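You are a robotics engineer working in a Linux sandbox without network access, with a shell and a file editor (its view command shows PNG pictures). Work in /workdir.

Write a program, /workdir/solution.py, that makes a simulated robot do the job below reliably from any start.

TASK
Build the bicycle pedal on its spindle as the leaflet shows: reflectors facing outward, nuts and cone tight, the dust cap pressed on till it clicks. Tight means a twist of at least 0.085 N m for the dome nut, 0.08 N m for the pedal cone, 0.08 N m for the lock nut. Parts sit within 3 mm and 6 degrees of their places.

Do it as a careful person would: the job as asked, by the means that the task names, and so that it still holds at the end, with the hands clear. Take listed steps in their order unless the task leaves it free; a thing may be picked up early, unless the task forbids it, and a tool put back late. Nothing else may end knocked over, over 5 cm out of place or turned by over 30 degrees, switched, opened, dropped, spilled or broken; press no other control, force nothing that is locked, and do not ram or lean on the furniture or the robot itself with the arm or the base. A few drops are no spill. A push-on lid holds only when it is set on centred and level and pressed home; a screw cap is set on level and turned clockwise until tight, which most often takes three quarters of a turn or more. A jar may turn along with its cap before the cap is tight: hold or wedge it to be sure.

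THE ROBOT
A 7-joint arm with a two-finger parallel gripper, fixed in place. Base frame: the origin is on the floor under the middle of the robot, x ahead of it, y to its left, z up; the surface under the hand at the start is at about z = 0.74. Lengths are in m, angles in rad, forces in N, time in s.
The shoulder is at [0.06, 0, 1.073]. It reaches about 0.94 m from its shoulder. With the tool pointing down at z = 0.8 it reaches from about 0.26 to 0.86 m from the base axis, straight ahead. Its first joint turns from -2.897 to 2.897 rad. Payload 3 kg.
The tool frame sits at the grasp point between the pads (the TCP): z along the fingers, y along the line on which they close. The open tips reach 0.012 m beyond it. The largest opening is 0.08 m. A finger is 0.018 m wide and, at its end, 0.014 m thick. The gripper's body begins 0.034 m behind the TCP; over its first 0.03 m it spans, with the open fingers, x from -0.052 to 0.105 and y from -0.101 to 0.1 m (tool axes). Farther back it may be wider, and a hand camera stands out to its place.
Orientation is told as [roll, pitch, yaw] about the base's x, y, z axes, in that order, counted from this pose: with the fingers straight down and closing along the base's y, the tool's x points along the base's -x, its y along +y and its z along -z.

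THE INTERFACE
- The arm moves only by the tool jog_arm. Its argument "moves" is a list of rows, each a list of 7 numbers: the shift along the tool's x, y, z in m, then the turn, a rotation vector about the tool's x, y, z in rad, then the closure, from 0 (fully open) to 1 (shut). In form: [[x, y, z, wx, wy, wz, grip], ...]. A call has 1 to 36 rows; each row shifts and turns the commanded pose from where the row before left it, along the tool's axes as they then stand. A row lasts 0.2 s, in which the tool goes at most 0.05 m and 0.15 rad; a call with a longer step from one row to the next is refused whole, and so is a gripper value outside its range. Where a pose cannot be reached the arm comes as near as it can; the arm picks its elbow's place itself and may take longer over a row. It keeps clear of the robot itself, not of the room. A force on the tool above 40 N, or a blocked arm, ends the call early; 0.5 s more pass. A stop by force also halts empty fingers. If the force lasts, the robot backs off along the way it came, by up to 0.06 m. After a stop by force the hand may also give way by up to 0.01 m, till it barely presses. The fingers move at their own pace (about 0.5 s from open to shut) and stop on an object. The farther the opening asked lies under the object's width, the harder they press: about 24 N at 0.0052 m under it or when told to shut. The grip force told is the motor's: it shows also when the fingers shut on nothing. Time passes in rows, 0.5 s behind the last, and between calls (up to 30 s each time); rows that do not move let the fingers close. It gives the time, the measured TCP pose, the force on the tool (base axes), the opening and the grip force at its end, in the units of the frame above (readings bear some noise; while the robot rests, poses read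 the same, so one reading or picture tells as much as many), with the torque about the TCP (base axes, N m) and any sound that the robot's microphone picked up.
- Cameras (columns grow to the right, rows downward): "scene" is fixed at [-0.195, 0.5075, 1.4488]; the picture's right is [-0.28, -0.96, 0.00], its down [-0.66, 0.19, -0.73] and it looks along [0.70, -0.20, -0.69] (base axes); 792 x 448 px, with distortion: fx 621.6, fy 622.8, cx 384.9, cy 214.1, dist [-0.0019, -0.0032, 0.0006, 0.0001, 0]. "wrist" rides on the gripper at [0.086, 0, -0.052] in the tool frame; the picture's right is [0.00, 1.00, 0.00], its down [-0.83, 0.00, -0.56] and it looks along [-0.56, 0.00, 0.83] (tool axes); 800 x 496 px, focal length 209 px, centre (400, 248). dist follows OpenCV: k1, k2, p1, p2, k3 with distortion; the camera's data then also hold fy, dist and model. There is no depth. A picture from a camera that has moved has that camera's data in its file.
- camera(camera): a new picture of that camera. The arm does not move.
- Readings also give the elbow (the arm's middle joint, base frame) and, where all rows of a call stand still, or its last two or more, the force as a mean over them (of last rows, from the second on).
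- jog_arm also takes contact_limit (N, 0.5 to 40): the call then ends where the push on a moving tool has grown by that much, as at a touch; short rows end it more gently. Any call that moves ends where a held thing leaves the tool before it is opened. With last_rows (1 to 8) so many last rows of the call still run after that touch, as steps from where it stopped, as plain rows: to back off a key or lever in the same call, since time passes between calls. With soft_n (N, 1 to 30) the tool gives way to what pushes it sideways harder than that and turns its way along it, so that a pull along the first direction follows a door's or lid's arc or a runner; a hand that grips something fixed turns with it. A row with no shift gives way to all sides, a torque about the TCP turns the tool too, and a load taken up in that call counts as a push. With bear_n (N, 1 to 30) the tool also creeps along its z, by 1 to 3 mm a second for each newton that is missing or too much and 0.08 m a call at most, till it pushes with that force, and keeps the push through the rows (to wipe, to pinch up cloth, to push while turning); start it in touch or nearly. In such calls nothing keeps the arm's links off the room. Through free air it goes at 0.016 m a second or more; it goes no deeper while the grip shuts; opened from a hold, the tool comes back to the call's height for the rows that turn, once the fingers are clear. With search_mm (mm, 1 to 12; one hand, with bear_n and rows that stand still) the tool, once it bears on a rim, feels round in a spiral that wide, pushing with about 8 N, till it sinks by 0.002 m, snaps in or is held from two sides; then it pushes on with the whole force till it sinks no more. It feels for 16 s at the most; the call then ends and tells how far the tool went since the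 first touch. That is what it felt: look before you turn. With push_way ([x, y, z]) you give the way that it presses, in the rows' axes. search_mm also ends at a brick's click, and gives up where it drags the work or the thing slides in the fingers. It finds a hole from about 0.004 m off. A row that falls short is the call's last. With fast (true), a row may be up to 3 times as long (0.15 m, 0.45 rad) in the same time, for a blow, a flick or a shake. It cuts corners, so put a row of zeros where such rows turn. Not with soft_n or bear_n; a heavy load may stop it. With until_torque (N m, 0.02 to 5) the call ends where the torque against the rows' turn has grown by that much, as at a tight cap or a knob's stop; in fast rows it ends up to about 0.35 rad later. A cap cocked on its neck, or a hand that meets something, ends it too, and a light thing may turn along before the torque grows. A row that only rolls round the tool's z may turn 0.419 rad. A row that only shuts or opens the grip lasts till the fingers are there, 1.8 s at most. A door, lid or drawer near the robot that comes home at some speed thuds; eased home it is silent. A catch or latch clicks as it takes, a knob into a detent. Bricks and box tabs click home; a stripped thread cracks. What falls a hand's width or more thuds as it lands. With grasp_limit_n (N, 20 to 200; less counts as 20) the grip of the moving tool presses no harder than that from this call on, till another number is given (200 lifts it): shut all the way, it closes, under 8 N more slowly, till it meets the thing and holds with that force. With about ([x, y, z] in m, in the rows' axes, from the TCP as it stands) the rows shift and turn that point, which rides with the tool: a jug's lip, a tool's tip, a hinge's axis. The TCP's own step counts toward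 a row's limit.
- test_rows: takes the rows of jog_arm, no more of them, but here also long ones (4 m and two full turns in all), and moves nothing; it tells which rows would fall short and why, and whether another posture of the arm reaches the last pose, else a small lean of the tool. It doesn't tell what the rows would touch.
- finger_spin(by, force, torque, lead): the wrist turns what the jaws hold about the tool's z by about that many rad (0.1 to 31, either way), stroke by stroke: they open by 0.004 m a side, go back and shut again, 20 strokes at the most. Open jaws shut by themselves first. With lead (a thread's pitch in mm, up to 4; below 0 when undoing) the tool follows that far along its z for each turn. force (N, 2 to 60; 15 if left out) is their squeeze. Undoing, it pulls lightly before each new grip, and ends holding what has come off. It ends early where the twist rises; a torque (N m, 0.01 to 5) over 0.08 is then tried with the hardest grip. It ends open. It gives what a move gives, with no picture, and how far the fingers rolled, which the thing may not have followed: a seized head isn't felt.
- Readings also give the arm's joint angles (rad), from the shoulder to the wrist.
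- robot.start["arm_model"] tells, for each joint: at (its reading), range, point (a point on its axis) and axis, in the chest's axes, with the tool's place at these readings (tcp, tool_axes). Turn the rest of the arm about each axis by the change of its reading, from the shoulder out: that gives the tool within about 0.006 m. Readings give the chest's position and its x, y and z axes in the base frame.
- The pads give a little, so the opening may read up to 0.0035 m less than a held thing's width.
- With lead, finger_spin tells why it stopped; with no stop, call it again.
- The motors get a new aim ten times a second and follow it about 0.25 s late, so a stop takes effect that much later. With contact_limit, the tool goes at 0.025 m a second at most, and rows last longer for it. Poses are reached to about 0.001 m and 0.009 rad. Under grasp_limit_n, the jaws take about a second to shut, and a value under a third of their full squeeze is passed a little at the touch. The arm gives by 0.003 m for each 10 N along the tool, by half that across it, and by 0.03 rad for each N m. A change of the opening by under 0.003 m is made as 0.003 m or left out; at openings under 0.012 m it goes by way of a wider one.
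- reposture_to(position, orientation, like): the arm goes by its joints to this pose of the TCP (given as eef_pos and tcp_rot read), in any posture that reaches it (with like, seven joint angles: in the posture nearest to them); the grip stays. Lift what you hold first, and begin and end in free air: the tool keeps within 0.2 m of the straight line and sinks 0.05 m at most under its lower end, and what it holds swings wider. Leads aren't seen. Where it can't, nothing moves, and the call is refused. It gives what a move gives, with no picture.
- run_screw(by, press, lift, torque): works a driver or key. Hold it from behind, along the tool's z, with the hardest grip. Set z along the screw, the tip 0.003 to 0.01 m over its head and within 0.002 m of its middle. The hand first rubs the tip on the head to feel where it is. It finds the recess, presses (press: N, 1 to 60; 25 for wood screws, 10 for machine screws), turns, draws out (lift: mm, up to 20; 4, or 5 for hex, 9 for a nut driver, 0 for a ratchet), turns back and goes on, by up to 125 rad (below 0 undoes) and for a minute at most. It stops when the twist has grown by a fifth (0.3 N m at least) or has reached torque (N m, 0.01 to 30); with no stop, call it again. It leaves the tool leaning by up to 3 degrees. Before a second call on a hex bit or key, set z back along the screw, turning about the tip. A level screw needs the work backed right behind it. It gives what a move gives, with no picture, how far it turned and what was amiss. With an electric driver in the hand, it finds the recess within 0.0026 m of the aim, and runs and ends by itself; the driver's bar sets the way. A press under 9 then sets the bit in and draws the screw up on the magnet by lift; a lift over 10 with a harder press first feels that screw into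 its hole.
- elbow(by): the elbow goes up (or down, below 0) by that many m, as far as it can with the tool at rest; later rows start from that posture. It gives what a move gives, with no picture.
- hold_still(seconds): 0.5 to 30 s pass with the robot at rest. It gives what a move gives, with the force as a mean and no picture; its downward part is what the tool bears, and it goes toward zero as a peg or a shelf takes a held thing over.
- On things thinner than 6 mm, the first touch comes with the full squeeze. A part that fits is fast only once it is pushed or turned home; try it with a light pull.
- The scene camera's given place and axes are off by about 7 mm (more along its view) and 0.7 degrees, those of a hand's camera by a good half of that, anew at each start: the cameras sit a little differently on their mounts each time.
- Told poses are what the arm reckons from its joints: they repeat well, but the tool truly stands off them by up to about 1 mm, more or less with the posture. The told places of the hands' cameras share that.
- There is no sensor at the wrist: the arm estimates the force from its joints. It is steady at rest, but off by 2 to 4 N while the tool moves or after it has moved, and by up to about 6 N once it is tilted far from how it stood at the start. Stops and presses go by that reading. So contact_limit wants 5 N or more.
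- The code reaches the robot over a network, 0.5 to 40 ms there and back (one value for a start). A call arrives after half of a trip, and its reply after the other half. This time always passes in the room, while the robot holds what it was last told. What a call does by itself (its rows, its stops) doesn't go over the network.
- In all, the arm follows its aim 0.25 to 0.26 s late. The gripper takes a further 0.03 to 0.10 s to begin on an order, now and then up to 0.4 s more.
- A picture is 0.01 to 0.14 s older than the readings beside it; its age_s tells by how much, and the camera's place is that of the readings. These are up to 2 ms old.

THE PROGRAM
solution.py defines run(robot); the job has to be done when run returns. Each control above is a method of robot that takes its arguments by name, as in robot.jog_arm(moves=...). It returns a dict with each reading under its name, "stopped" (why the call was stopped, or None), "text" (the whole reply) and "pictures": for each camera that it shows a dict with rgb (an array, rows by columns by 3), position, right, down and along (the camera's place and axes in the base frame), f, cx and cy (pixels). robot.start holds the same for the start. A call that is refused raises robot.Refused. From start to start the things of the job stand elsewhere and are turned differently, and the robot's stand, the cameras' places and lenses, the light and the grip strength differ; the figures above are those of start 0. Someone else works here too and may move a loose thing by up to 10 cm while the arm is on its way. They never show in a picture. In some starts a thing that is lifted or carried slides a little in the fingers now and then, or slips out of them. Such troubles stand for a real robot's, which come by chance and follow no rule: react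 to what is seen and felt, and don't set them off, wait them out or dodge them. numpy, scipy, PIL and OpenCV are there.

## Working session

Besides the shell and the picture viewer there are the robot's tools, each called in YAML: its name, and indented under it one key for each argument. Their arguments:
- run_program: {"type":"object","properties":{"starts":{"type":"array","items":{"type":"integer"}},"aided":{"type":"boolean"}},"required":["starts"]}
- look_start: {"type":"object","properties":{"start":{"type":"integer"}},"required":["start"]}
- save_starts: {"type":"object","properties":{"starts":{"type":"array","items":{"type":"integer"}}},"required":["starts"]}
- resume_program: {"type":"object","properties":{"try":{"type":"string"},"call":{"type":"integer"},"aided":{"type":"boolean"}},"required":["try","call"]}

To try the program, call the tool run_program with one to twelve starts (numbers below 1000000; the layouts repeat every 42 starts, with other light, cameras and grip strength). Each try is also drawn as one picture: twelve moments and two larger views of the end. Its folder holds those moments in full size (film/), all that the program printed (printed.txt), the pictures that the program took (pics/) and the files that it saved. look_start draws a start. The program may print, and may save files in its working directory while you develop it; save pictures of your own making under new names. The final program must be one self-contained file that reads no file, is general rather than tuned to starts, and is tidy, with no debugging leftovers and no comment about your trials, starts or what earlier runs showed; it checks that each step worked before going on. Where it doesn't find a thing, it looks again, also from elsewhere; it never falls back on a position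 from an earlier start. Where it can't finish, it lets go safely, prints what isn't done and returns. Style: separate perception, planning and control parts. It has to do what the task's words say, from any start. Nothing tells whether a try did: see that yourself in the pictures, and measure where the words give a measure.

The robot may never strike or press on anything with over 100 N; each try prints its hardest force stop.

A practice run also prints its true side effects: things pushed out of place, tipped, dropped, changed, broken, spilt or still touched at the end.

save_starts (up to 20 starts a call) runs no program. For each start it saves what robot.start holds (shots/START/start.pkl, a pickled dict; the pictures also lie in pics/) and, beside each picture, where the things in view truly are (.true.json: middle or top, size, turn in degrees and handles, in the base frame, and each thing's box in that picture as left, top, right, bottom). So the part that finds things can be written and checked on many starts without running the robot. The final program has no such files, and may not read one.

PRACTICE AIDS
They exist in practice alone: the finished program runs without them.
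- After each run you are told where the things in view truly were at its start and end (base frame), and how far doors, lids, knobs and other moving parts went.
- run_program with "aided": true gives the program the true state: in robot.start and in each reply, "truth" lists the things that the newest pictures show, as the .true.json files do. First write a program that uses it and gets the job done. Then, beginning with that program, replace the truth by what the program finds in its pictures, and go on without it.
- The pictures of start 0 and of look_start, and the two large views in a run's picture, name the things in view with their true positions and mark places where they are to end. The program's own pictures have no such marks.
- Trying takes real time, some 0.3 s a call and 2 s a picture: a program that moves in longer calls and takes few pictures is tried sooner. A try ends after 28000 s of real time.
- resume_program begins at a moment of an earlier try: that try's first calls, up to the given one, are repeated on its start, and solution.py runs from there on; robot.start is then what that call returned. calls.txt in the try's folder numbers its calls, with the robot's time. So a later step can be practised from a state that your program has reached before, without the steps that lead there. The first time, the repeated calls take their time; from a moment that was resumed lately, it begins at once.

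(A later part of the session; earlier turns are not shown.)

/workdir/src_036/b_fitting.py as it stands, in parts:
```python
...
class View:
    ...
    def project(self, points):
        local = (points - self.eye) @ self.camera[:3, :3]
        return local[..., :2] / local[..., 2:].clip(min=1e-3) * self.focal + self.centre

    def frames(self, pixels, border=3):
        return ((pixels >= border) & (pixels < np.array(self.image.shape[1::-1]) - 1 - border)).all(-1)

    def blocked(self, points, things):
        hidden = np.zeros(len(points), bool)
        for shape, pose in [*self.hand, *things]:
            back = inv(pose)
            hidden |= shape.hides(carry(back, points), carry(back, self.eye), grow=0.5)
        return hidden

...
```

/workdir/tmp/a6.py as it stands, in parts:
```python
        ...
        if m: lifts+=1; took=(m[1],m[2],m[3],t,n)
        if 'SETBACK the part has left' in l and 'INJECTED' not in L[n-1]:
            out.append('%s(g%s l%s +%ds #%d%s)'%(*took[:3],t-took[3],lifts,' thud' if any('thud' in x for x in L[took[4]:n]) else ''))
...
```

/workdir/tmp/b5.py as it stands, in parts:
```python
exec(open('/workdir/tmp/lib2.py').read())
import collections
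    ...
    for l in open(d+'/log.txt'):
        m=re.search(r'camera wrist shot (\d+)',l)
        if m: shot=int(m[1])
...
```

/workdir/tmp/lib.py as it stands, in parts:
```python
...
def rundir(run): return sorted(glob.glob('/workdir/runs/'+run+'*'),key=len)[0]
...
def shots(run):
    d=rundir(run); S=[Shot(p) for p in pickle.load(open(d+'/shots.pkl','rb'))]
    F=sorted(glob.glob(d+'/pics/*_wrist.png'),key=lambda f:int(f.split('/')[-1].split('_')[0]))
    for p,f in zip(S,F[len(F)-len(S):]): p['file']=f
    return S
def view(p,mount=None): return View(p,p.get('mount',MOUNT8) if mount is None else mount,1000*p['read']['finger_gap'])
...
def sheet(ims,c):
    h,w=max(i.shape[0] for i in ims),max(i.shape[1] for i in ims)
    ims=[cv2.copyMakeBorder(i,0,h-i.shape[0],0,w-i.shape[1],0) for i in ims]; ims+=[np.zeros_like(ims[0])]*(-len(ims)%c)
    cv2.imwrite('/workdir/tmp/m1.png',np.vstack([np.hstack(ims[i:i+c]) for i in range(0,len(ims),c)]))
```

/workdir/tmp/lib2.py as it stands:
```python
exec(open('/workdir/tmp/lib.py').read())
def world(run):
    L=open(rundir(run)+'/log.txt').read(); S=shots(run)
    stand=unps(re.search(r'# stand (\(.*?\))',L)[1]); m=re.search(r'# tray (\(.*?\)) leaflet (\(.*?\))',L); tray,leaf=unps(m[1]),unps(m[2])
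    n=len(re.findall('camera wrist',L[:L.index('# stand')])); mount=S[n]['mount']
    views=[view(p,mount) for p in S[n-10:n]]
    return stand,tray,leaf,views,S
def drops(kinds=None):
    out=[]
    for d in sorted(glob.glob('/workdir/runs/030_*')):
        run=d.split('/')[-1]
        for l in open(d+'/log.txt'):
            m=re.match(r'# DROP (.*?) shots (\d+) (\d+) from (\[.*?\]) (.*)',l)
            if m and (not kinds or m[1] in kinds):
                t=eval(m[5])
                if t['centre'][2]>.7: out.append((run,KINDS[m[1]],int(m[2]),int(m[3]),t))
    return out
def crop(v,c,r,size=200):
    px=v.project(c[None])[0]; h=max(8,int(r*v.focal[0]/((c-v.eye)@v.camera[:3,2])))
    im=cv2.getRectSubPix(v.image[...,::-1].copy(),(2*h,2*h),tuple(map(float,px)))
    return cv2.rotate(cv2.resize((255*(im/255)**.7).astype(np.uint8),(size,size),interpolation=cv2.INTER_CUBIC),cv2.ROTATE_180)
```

run_program:
  starts: [83,72,75,63,66,43,46,54,55,51]
  aided: true

```text
start 83: the program ran to its end; ended at 621 s after 334 calls; force stops 0; side effects: none; picture: runs/037_start83/film.png
truly, at the start (base frame, m): pedal ball race middle [0.486, 0.385, 0.762], turned -46.0 degrees; pedal ball race middle [0.526, 0.434, 0.762], turned -46.0 degrees; pedal frame middle [0.272, 0.572, 0.782], turned 105.0 degrees; rubber tread middle [0.61, 0.636, 0.774], turned -23.0 degrees; pedal reflector middle [0.444, 0.521, 0.779], turned 134.0 degrees; rubber tread middle [0.202, 0.626, 0.774], turned 9.0 degrees; pedal reflector middle [0.478, 0.485, 0.779], turned -46.0 degrees; end plate middle [0.421, 0.451, 0.764], turned -46.0 degrees; dome nut middle [0.345, 0.537, 0.747], turned -39.0 degrees; dome nut middle [0.244, 0.708, 0.747], turned -44.0 degrees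; pedal cone middle [0.506, 0.618, 0.745], turned 140.0 degrees; lock nut middle [0.584, 0.551, 0.744], turned 140.0 degrees; dust cap middle [0.402, 0.68, 0.757], turned -117.0 degrees; pedal parts board middle [0.463, 0.45, 0.753], turned -46.0 degrees
truly, at the end (base frame, m): pedal ball race middle [0.526, 0.434, 0.762], turned -46.0 degrees; pedal frame middle [0.359, 0.643, 0.821], turned 136.0 degrees; rubber tread middle [0.381, 0.622, 0.816], turned -45.0 degrees; pedal reflector middle [0.444, 0.52, 0.779], turned 134.0 degrees; rubber tread middle [0.339, 0.663, 0.816], turned 137.0 degrees; pedal reflector middle [0.455, 0.517, 0.795], turned -16.0 degrees; end plate middle [0.421, 0.45, 0.764], turned -46.0 degrees; dome nut middle [0.345, 0.537, 0.747], turned -39.0 degrees; dome nut middle [0.244, 0.708, 0.747], turned -44.0 degrees; pedal cone middle [0.506, 0.618, 0.745], turned 140.0 degrees; lock nut middle [0.584, 0.551, 0.744], turned 140.0 degrees; dust cap middle [0.16, 0.7, 0.757], turned -178.0 degrees; pedal parts board middle [0.463, 0.449, 0.753], turned -46.0 degrees; pedal leaflet middle [0.563, 0.885, 0.873], turned -48.0 degrees
Setback: the dust cap is not where it was.
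Setback: the part has left the fingers.
Setback: the reflector is not where it was.
Setback: the reflector is not where it was.
Setback: the reflector is not where it was.
Setback: the reflector is not where it was.
Setback: the reflector is not where it was.
Setback: the reflector is not where it was.
Setback: the reflector is not where it was.
Stopped: there were too many setbacks.
Not done: the reflector is not fitted; the reflector is not fitted; the end plate is not fitted; the dome nut is not fitted; the dome nut is not fitted; the upper ball race is not fitted; the cone is not fitted; the lock nut is not fitted; the dust cap is not fitted.

start 72: the program ran to its end; ended at 1766 s after 773 calls; force stops 0; side effects: none; picture: runs/037_start72/film.png
truly, at the start (base frame, m): pedal ball race middle [0.475, 0.465, 0.762], turned -45.0 degrees; pedal ball race middle [0.515, 0.515, 0.762], turned -45.0 degrees; pedal frame middle [0.168, 0.738, 0.782], turned 23.0 degrees; rubber tread middle [0.177, 0.597, 0.774], turned -154.0 degrees; pedal reflector middle [0.43, 0.6, 0.779], turned 135.0 degrees; rubber tread middle [0.346, 0.662, 0.774], turned -167.0 degrees; pedal reflector middle [0.465, 0.564, 0.779], turned -45.0 degrees; end plate middle [0.409, 0.529, 0.764], turned -45.0 degrees; dome nut middle [0.37, 0.393, 0.747], turned -101.0 degrees; dome nut middle [0.277, 0.553, 0.747], turned -74.0 degrees; pedal cone middle [0.247, 0.493, 0.745], turned -22.0 degrees; lock nut middle [0.208, 0.692, 0.744], turned 48.0 degrees; dust cap middle [0.051, 0.8, 0.757], turned 140.0 degrees
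truly, at the end (base frame, m): pedal frame middle [0.289, 0.642, 0.821], turned -45.0 degrees; rubber tread middle [0.309, 0.621, 0.816], turned -45.0 degrees; rubber tread middle [0.268, 0.662, 0.816], turned 135.0 degrees; pedal reflector middle [0.261, 0.669, 0.819], turned 135.0 degrees; end plate middle [0.289, 0.641, 0.852], turned -45.0 degrees; dome nut middle [0.269, 0.662, 0.861], turned -94.0 degrees; dome nut middle [0.309, 0.622, 0.861], turned -16.0 degrees; dust cap middle [0.289, 0.642, 0.872], turned 107.0 degrees; pedal leaflet middle [0.53, 0.793, 0.873], turned -35.0 degrees; pedal parts board middle [0.45, 0.529, 0.753], turned -45.0 degrees
Setback: the dust cap is not where it was.
Setback: the ball race is not where it was.
Setback: the part has left the fingers.
Setback: the part has left the fingers.
Setback: the part has left the fingers.
The pedal is built.

start 75: the program ran to its end; ended at 2059 s after 932 calls; force stops 0; side effects: none; picture: runs/037_start75/film.png
truly, at the start (base frame, m): pedal ball race middle [0.335, 0.43, 0.762], turned -56.0 degrees; pedal ball race middle [0.383, 0.471, 0.762], turned -56.0 degrees; pedal frame middle [0.244, 0.37, 0.782], turned -145.0 degrees; rubber tread middle [0.1, 0.505, 0.774], turned 117.0 degrees; pedal reflector middle [0.317, 0.571, 0.779], turned 124.0 degrees; rubber tread middle [0.292, 0.746, 0.774], turned 68.0 degrees; pedal reflector middle [0.344, 0.529, 0.779], turned -56.0 degrees; end plate middle [0.282, 0.505, 0.764], turned -56.0 degrees; dome nut middle [0.318, 0.781, 0.747], turned 63.0 degrees; dome nut middle [0.561, 0.559, 0.747], turned -89.0 degrees; pedal cone middle [0.464, 0.572, 0.745], turned -89.0 degrees; lock nut middle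 [0.146, 0.457, 0.744], turned 1.0 degrees; dust cap middle [0.086, 0.693, 0.757], turned 86.0 degrees; pedal parts board middle [0.324, 0.497, 0.753], turned -56.0 degrees
truly, at the end (base frame, m): pedal frame middle [0.218, 0.642, 0.821], turned -47.0 degrees; rubber tread middle [0.199, 0.663, 0.816], turned 133.0 degrees; pedal reflector middle [0.192, 0.67, 0.819], turned 133.0 degrees; rubber tread middle [0.239, 0.621, 0.816], turned -45.0 degrees; end plate middle [0.218, 0.641, 0.852], turned -46.0 degrees; dome nut middle [0.199, 0.662, 0.861], turned 132.0 degrees; dome nut middle [0.238, 0.621, 0.861], turned -82.0 degrees; dust cap middle [0.218, 0.642, 0.872], turned 71.0 degrees; pedal parts board middle [0.324, 0.497, 0.753], turned -56.0 degrees; pedal leaflet middle [0.414, 0.918, 0.873], turned -39.0 degrees
Setback: the part has left the fingers.
Setback: the part has left the fingers.
Setback: the part has left the fingers.
Setback: the part has left the fingers.
Setback: the part has left the fingers.
Setback: the part has left the fingers.
The pedal is built.

start 63: the program ran to its end; ended at 387 s after 194 calls; force stops 0; side effects: none; picture: runs/037_start63/film.png
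truly, at the start (base frame, m): pedal ball race middle [0.632, 0.473, 0.762], turned -44.0 degrees; pedal ball race middle [0.67, 0.524, 0.762], turned -44.0 degrees; pedal frame middle [0.465, 0.688, 0.782], turned -107.0 degrees; rubber tread middle [0.241, 0.77, 0.774], turned -120.0 degrees; pedal reflector middle [0.584, 0.607, 0.779], turned 136.0 degrees; rubber tread middle [0.497, 0.43, 0.774], turned 168.0 degrees; pedal reflector middle [0.62, 0.572, 0.779], turned -44.0 degrees; end plate middle [0.564, 0.536, 0.764], turned -44.0 degrees; dome nut middle [0.375, 0.55, 0.747], turned 106.0 degrees; dome nut middle [0.476, 0.342, 0.747], turned -158.0 degrees; pedal cone middle [0.342, 0.433, 0.745], turned -88.0 degrees; lock nut middle [0.535, 0.39, 0.744], turned -45.0 degrees; dust cap middle [0.214, 0.661, 0.757], turned -37.0 degrees
truly, at the end (base frame, m): pedal ball race middle [0.43, 0.572, 0.78], turned -27.0 degrees; pedal ball race middle [0.671, 0.522, 0.762], turned -44.0 degrees; pedal frame middle [0.559, 0.659, 0.754], turned -66.0 degrees; rubber tread middle [0.241, 0.77, 0.774], turned -120.0 degrees; pedal reflector middle [0.585, 0.606, 0.779], turned 135.0 degrees; rubber tread middle [0.497, 0.43, 0.774], turned 168.0 degrees; pedal reflector middle [0.621, 0.571, 0.779], turned -45.0 degrees; end plate middle [0.564, 0.535, 0.764], turned -44.0 degrees; dome nut middle [0.269, 0.532, 0.747], turned 163.0 degrees; dome nut middle [0.476, 0.342, 0.747], turned -158.0 degrees; pedal cone middle [0.342, 0.433, 0.745], turned -88.0 degrees; lock nut middle [0.535, 0.39, 0.744], turned -45.0 degrees; dust cap middle [0.214, 0.661, 0.757], turned -37.0 degrees; pedal parts board middle [0.607, 0.535, 0.753], turned -44.0 degrees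; pedal leaflet middle [0.706, 0.767, 0.873], turned -38.0 degrees
Setback: the part has left the fingers.
Setback: the part has left the fingers.
Setback: the frame is out of reach.
Setback: the frame is out of reach.
Setback: the frame is out of reach.
Setback: the frame is out of reach.
Setback: the frame is out of reach.
Setback: the frame is out of reach.
Setback: the frame is out of reach.
Stopped: there were too many setbacks.
Not done: the frame is not fitted; the tread is not fitted; the tread is not fitted; the reflector is not fitted; the reflector is not fitted; the end plate is not fitted; the dome nut is not fitted; the dome nut is not fitted; the upper ball race is not fitted; the cone is not fitted; the lock nut is not fitted; the dust cap is not fitted.

start 66: the program ran to its end; ended at 1918 s after 847 calls; force stops 0; side effects: none; picture: runs/037_start66/film.png
truly, at the start (base frame, m): pedal ball race middle [0.459, 0.364, 0.762], turned -28.0 degrees; pedal ball race middle [0.483, 0.423, 0.762], turned -28.0 degrees; pedal frame middle [0.243, 0.34, 0.782], turned 75.0 degrees; rubber tread middle [0.13, 0.679, 0.774], turned -30.0 degrees; pedal reflector middle [0.377, 0.479, 0.779], turned 152.0 degrees; rubber tread middle [0.099, 0.609, 0.774], turned -55.0 degrees; pedal reflector middle [0.421, 0.456, 0.779], turned -28.0 degrees; end plate middle [0.377, 0.406, 0.764], turned -28.0 degrees; dome nut middle [0.318, 0.272, 0.747], turned -159.0 degrees; dome nut middle [0.335, 0.599, 0.747], turned -173.0 degrees; pedal cone middle [0.056, 0.534, 0.745], turned 122.0 degrees; lock nut middle [0.167, 0.543, 0.744], turned 25.0 degrees; dust cap middle [0.213, 0.431, 0.757], turned 145.0 degrees; pedal parts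 board middle [0.418, 0.418, 0.753], turned -28.0 degrees
truly, at the end (base frame, m): pedal frame middle [0.254, 0.535, 0.821], turned 134.0 degrees; rubber tread middle [0.233, 0.556, 0.816], turned 137.0 degrees; rubber tread middle [0.274, 0.514, 0.816], turned -47.0 degrees; pedal reflector middle [0.28, 0.507, 0.819], turned -47.0 degrees; end plate middle [0.254, 0.535, 0.852], turned -45.0 degrees; dome nut middle [0.234, 0.556, 0.861], turned -103.0 degrees; dome nut middle [0.273, 0.515, 0.861], turned 123.0 degrees; dust cap middle [0.254, 0.535, 0.872], turned 159.0 degrees; pedal parts board middle [0.418, 0.418, 0.753], turned -28.0 degrees; pedal leaflet middle [0.515, 0.68, 0.873], turned -36.0 degrees
Setback: the part has left the fingers.
Setback: the part has left the fingers.
Setback: the part has left the fingers.
Setback: the part has left the fingers.
Setback: the part has left the fingers.
Setback: the part has left the fingers.
The pedal is built.

start 43: the program ran to its end; ended at 1978 s after 844 calls; force stops 0; side effects: none; picture: runs/037_start43/film.png
truly, at the start (base frame, m): pedal ball race middle [0.398, 0.373, 0.762], turned -45.0 degrees; pedal ball race middle [0.437, 0.423, 0.762], turned -45.0 degrees; pedal frame middle [-0.06, 0.695, 0.782], turned 76.0 degrees; rubber tread middle [0.072, 0.776, 0.774], turned -134.0 degrees; pedal reflector middle [0.351, 0.507, 0.779], turned 135.0 degrees; rubber tread middle [0.139, 0.635, 0.774], turned -169.0 degrees; pedal reflector middle [0.387, 0.472, 0.779], turned -45.0 degrees; end plate middle [0.331, 0.437, 0.764], turned -45.0 degrees; dome nut middle [0.185, 0.388, 0.747], turned 60.0 degrees; dome nut middle [0.322, 0.577, 0.747],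 turned -33.0 degrees; pedal cone middle [0.255, 0.62, 0.745], turned 103.0 degrees; lock nut middle [0.14, 0.486, 0.744], turned 110.0 degrees; dust cap middle [0.174, 0.516, 0.757], turned 116.0 degrees; pedal parts board middle [0.373, 0.437, 0.753], turned -45.0 degrees
truly, at the end (base frame, m): pedal frame middle [0.218, 0.571, 0.821], turned 137.0 degrees; rubber tread middle [0.239, 0.55, 0.816], turned -41.0 degrees; pedal reflector middle [0.246, 0.544, 0.819], turned -41.0 degrees; rubber tread middle [0.196, 0.591, 0.816], turned 135.0 degrees; end plate middle [0.218, 0.571, 0.852], turned -43.0 degrees; dome nut middle [0.198, 0.59, 0.861], turned 73.0 degrees; dome nut middle [0.238, 0.552, 0.861], turned 45.0 degrees; dust cap middle [0.218, 0.571, 0.872], turned -166.0 degrees; pedal leaflet middle [0.397, 0.767, 0.873], turned -58.0 degrees; pedal parts board middle [0.373, 0.437, 0.753], turned -45.0 degrees
Setback: the part has left the fingers.
Setback: the part has left the fingers.
Setback: the part has left the fingers.
Setback: the part has left the fingers.
Setback: the part has left the fingers.
Setback: the jaws closed to 0.0 mm on the cone.
The pedal is built.

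start 46: the program ran to its end; ended at 1573 s after 639 calls; force stops 0; side effects: none; picture: runs/037_start46/film.png
truly, at the start (base frame, m): pedal ball race middle [0.473, 0.393, 0.762], turned -46.0 degrees; pedal ball race middle [0.514, 0.442, 0.762], turned -46.0 degrees; pedal frame middle [0.178, 0.626, 0.782], turned -168.0 degrees; rubber tread middle [0.293, 0.691, 0.774], turned 101.0 degrees; pedal reflector middle [0.431, 0.528, 0.779], turned 134.0 degrees; rubber tread middle [0.241, 0.546, 0.774], turned 166.0 degrees; pedal reflector middle [0.465, 0.492, 0.779], turned -46.0 degrees; end plate middle [0.408, 0.458, 0.764], turned -46.0 degrees; dome nut middle [0.321, 0.517, 0.747], turned 113.0 degrees; dome nut middle [0.126, 0.548, 0.747], turned -58.0 degrees; pedal cone middle [0.352, 0.71, 0.745], turned -117.0 degrees; lock nut middle [0.271, 0.491, 0.744], turned 48.0 degrees; dust cap middle [0.462, 0.588, 0.757], turned 155.0 degrees
truly, at the end (base frame, m): pedal frame middle [0.323, 0.607, 0.821], turned 137.0 degrees; rubber tread middle [0.302, 0.627, 0.816], turned 138.0 degrees; rubber tread middle [0.345, 0.586, 0.816], turned -45.0 degrees; pedal reflector middle [0.295, 0.633, 0.819], turned 138.0 degrees; end plate middle [0.323, 0.607, 0.852], turned -43.0 degrees; dome nut middle [0.344, 0.588, 0.861], turned 169.0 degrees; dome nut middle [0.303, 0.626, 0.861], turned -58.0 degrees; dust cap middle [0.323, 0.607, 0.872], turned -158.0 degrees; pedal parts board middle [0.451, 0.457, 0.753], turned -46.0 degrees; pedal leaflet middle [0.58, 0.761, 0.873], turned -39.0 degrees
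Setback: the part has left the fingers.
Setback: the part has left the fingers.
The pedal is built.

start 54: the program ran to its end; ended at 832 s after 521 calls; force stops 0; side effects: none; picture: runs/037_start54/film.png
truly, at the start (base frame, m): pedal ball race middle [0.5, 0.35, 0.762], turned -47.0 degrees; pedal ball race middle [0.541, 0.398, 0.762], turned -47.0 degrees; pedal frame middle [0.074, 0.712, 0.782], turned 58.0 degrees; rubber tread middle [0.182, 0.56, 0.774], turned -170.0 degrees; pedal reflector middle [0.46, 0.486, 0.779], turned 133.0 degrees; rubber tread middle [0.116, 0.658, 0.774], turned -91.0 degrees; pedal reflector middle [0.494, 0.45, 0.779], turned -47.0 degrees; end plate middle [0.436, 0.416, 0.764], turned -47.0 degrees; dome nut middle [0.215, 0.379, 0.747], turned -95.0 degrees; dome nut middle [0.369, 0.343, 0.747], turned -1.0 degrees; pedal cone middle [0.3, 0.446, 0.745], turned 166.0 degrees; lock nut middle [0.257, 0.458, 0.744], turned 99.0 degrees; dust cap middle [0.247, 0.587, 0.757], turned 57.0 degrees
truly, at the end (base frame, m): pedal ball race middle [0.42, 0.435, 0.768], turned -39.0 degrees; pedal ball race middle [0.541, 0.398, 0.762], turned -47.0 degrees; pedal frame middle [0.074, 0.712, 0.782], turned 58.0 degrees; rubber tread middle [0.182, 0.56, 0.774], turned -170.0 degrees; pedal reflector middle [0.46, 0.486, 0.779], turned 133.0 degrees; rubber tread middle [0.116, 0.658, 0.774], turned -91.0 degrees; pedal reflector middle [0.494, 0.449, 0.779], turned -47.0 degrees; end plate middle [0.436, 0.416, 0.764], turned -47.0 degrees; dome nut middle [0.215, 0.379, 0.747], turned -95.0 degrees; dome nut middle [0.369, 0.343, 0.747], turned -1.0 degrees; pedal cone middle [0.3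, 0.446, 0.745], turned 166.0 degrees; lock nut middle [0.257, 0.458, 0.744], turned 99.0 degrees; dust cap middle [0.221, 0.67, 0.757], turned 74.0 degrees; pedal parts board middle [0.478, 0.415, 0.753], turned -47.0 degrees; pedal leaflet middle [0.474, 0.777, 0.873], turned -26.0 degrees
Setback: the part has left the fingers.
Setback: the ball race is not where it was.
Setback: the ball race is not where it was.
Setback: the ball race is not where it was.
Setback: the ball race is not where it was.
Stopped: the ball race is nowhere to be seen.
Not done: the lower ball race is not fitted; the frame is not fitted; the tread is not fitted; the tread is not fitted; the reflector is not fitted; the reflector is not fitted; the end plate is not fitted; the dome nut is not fitted; the dome nut is not fitted; the upper ball race is not fitted; the cone is not fitted; the lock nut is not fitted; the dust cap is not fitted.

start 55: the program ran to its end; ended at 622 s after 334 calls; force stops 0; side effects: none; picture: runs/037_start55/film.png
truly, at the start (base frame, m): pedal ball race middle [0.595, 0.387, 0.762], turned -46.0 degrees; pedal ball race middle [0.635, 0.436, 0.762], turned -46.0 degrees; pedal frame middle [0.407, 0.717, 0.782], turned 112.0 degrees; rubber tread middle [0.202, 0.679, 0.774], turned -20.0 degrees; pedal reflector middle [0.551, 0.522, 0.779], turned 134.0 degrees; rubber tread middle [0.407, 0.482, 0.774], turned -87.0 degrees; pedal reflector middle [0.586, 0.486, 0.779], turned -46.0 degrees; end plate middle [0.529, 0.452, 0.764], turned -46.0 degrees; dome nut middle [0.615, 0.54, 0.747], turned -172.0 degrees; dome nut middle [0.378, 0.589, 0.747], turned -3.0 degrees; pedal cone middle [0.53, 0.339, 0.745], turned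 -57.0 degrees; lock nut middle [0.452, 0.429, 0.744], turned 49.0 degrees; dust cap middle [0.278, 0.785, 0.757], turned 147.0 degrees
truly, at the end (base frame, m): pedal ball race middle [0.635, 0.436, 0.762], turned -46.0 degrees; pedal frame middle [0.465, 0.607, 0.821], turned 136.0 degrees; rubber tread middle [0.486, 0.587, 0.816], turned -47.0 degrees; pedal reflector middle [0.513, 0.563, 0.752], turned 135.0 degrees; rubber tread middle [0.443, 0.628, 0.816], turned 133.0 degrees; pedal reflector middle [0.586, 0.486, 0.779], turned -46.0 degrees; end plate middle [0.529, 0.452, 0.764], turned -46.0 degrees; dome nut middle [0.615, 0.54, 0.747], turned -172.0 degrees; dome nut middle [0.378, 0.589, 0.747], turned -3.0 degrees; pedal cone middle [0.53, 0.339, 0.745], turned -57.0 degrees; lock nut middle [0.452, 0.429, 0.744], turned 49.0 degrees; dust cap middle [0.291, 0.581, 0.757], turned 170.0 degrees; pedal parts board middle [0.571, 0.451, 0.753], turned -46.0 degrees; pedal leaflet middle [0.643, 0.859, 0.873], turned -56.0 degrees
Setback: the part has left the fingers.
Setback: the part has left the fingers.
Setback: the jaws closed to 0.0 mm on the reflector.
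Setback: the reflector is out of reach.
Setback: the reflector is out of reach.
Setback: the reflector is out of reach.
Setback: the reflector is out of reach.
Setback: the reflector is out of reach.
Setback: the reflector is out of reach.
Stopped: there were too many setbacks.
Not done: the reflector is not fitted; the reflector is not fitted; the end plate is not fitted; the dome nut is not fitted; the dome nut is not fitted; the upper ball race is not fitted; the cone is not fitted; the lock nut is not fitted; the dust cap is not fitted.

start 51: the program ran to its end; ended at 1876 s after 798 calls; force stops 0; side effects: none; picture: runs/037_start51/film.png
truly, at the start (base frame, m): pedal ball race middle [0.419, 0.43, 0.762], turned -59.0 degrees; pedal ball race middle [0.469, 0.469, 0.762], turned -59.0 degrees; pedal frame middle [-0.042, 0.724, 0.782], turned 36.0 degrees; rubber tread middle [0.158, 0.658, 0.774], turned 28.0 degrees; pedal reflector middle [0.407, 0.571, 0.779], turned 121.0 degrees; rubber tread middle [0.203, 0.688, 0.774], turned -16.0 degrees; pedal reflector middle [0.433, 0.528, 0.779], turned -59.0 degrees; end plate middle [0.369, 0.508, 0.764], turned -59.0 degrees; dome nut middle [0.272, 0.735, 0.747], turned 139.0 degrees; dome nut middle [0.043, 0.597, 0.747], turned 92.0 degrees; pedal cone middle [0.266, 0.378, 0.745], turned 26.0 degrees; lock nut middle [0.369, 0.357, 0.744], turned 41.0 degrees; dust cap middle [0.173, 0.43, 0.757], turned 112.0 degrees; pedal parts board middle [0.411, 0.497, 0.753], turned -59.0 degrees
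truly, at the end (base frame, m): pedal frame middle [0.254, 0.606, 0.821], turned -44.0 degrees; rubber tread middle [0.232, 0.626, 0.816], turned 138.0 degrees; rubber tread middle [0.275, 0.586, 0.816], turned -44.0 degrees; pedal reflector middle [0.225, 0.632, 0.819], turned 138.0 degrees; end plate middle [0.254, 0.606, 0.852], turned -43.0 degrees; dome nut middle [0.274, 0.587, 0.861], turned -138.0 degrees; dome nut middle [0.233, 0.626, 0.861], turned 94.0 degrees; dust cap middle [0.254, 0.606, 0.872], turned 114.0 degrees; pedal parts board middle [0.411, 0.497, 0.753], turned -59.0 degrees; pedal leaflet middle [0.429, 0.838, 0.873], turned -36.0 degrees
Setback: the part has left the fingers.
Setback: the part has left the fingers.
Setback: the part has left the fingers.
The pedal is built.
```

```bash
cd /workdir; cat > tmp/b6.py <<'E'
exec(open('/workdir/tmp/lib2.py').read())
ims=[]
for run,name,c,r in (('037_start83','reflector',(455,517,795),60),('037_start63','frame',(559,659,754),110),('037_start54','race',(420,435,768),45),('037_start55','reflector',(513,563,752),70)):
    S=shots(run); c=np.array(c,float); L=open(rundir(run)+'/log.txt').read()
    first=int(re.findall(r'shot (\d+)',L[:L.rindex('INJECTED')])[-1])
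    V=[(i,view(S[i])) for i in range(first+1,len(S))]
    V=[(i,v) for i,v in V if v.frames(v.project(c[None]),60)[0] and not v.blocked(c[None],())[0]]
    V.sort(key=lambda a:norm(a[1].eye-c)); out=[]
    for i,v in V:
        if all(norm(v.eye-o.eye)>70 for _,o in out): out.append((i,v))
    print(run,[i for i,_ in out[:3]],[t for t in S[out[0][0]]['truth'] if norm(1000*np.array(t['centre'])-c)<8][0]['tilt'])
    ims+=[crop(v,c,r,290) for i,v in (out*3)[:3]]
sheet([ims[3*j+i] for i in range(3) for j in range(4)],4)
E
python3 tmp/b6.py
```

```text
037_start83 [57, 56, 94] 0
037_start63 [45, 44, 43] 92
037_start54 [40, 24, 105] 0
037_start55 [77, 74, 73] 73
```

View /workdir/tmp/m1.png

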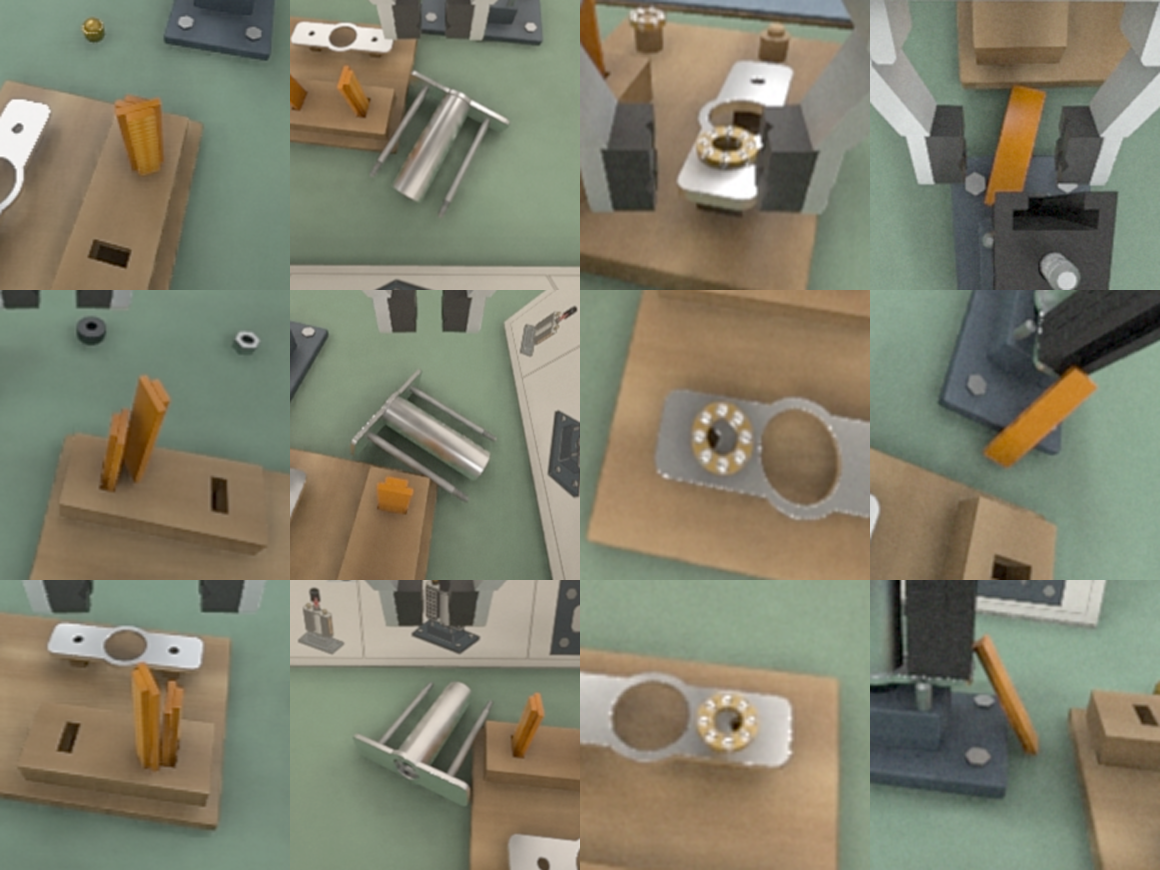

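```bash
cd /workdir; wc -l src/*.py; ls
```

```text
   353 src/a_geometry.py
    98 src/a_kit.py
   180 src/b_fitting.py
   471 src/c_search.py
   374 src/d_planning.py
   173 src/e_arm.py
   417 src/f_workshop.py
   361 src/g_job.py
  2427 total
body.py
dev.py
exp8.py
explib.py
geo.py
lg.sh
log.txt
mk.sh
mkfinal.sh
mont.py
pics
runs
shots
solution.py
src
src_032
src_033
src_034
src_035
src_036
start0
sv.py
tmp
vw.py
```

```bash
cd /workdir; cat lg.sh; sh lg.sh 037_start83 "INJECTED" 30 | cut -c1-220 | tail -70
```

```text
# usage: lg.sh run_start [from-regex] [lines]
grep "^#" runs/$1/log.txt | grep -v "lead\|tray\|edges\|elbow\|at rest\|in flight\|seen tread\|#  frame\|orange\|  line\|flat\|spin 0\|found\|pressed" | awk -v r="${2:-.}" '$0~r{p=1} p' | sed -E 's/([0-9])\.[0-9]+ /\1 /; s/([0-9])\.[0-9][0-9] /\1 /; s/([0-9])\.[0-9][0-9] yaw/\1 yaw/; s/^# *//' | cut -c1-110 | head -${3:-40}
INJECTED reflector 7 [432. 544. 893.]
SETBACK the part has left the fingers [432. 544. 893.]
neighbour cone moved 0 0.82
neighbour dome nut moved 0 0.75
SIGHTING reflector [431. 543. 740.] (452 517 765 yaw -16.4 tilt 0.0 0.0) 1.63
accept reflector (452 517 765 yaw -16.4 tilt 0.0 0.0) 1.63
confirm reflector (452 517 765 yaw -16.4 tilt 0.0 0.0) moved 0.0 0.00
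SETBACK the reflector is not where it was [454. 518. 870.]
neighbour cone moved 0 0.79
neighbour dome nut moved 0 0.77
SIGHTING reflector [453. 518. 740.] (452 517 765 yaw -16.4 tilt -0.0 0.0) 1.58
accept reflector (452 517 765 yaw -16.4 tilt -0.0 0.0) 1.58
confirm reflector (452 517 765 yaw -16.4 tilt -0.0 0.0) moved 0.0 0.00
SETBACK the reflector is not where it was [454. 518. 870.]
neighbour cone moved 0 0.81
neighbour dome nut moved 0 0.76
SIGHTING reflector [453. 518. 740.] (453 517 765 yaw -17.0 tilt 0.0 0.1) 1.57
accept reflector (453 517 765 yaw -17.0 tilt 0.0 0.1) 1.57
confirm reflector (453 517 765 yaw -17.0 tilt 0.0 0.1) moved 0.0 0.00
SETBACK the reflector is not where it was [454. 518. 870.]
neighbour cone moved 0 0.80
neighbour dome nut moved 0 0.75
SIGHTING reflector [453. 518. 740.] (452 517 765 yaw -16.8 tilt 0.0 0.1) 1.60
accept reflector (452 517 765 yaw -16.8 tilt 0.0 0.1) 1.60
confirm reflector (452 517 765 yaw -16.8 tilt 0.0 0.1) moved 0.0 0.00
SETBACK the reflector is not where it was [454. 518. 870.]
neighbour cone moved 0 0.78
neighbour dome nut moved 0 0.76
SIGHTING reflector [453. 517. 740.] (452 517 765 yaw -16.6 tilt 0.1 0.2) 1.62
accept reflector (452 517 765 yaw -16.6 tilt 0.1 0.2) 1.62
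```

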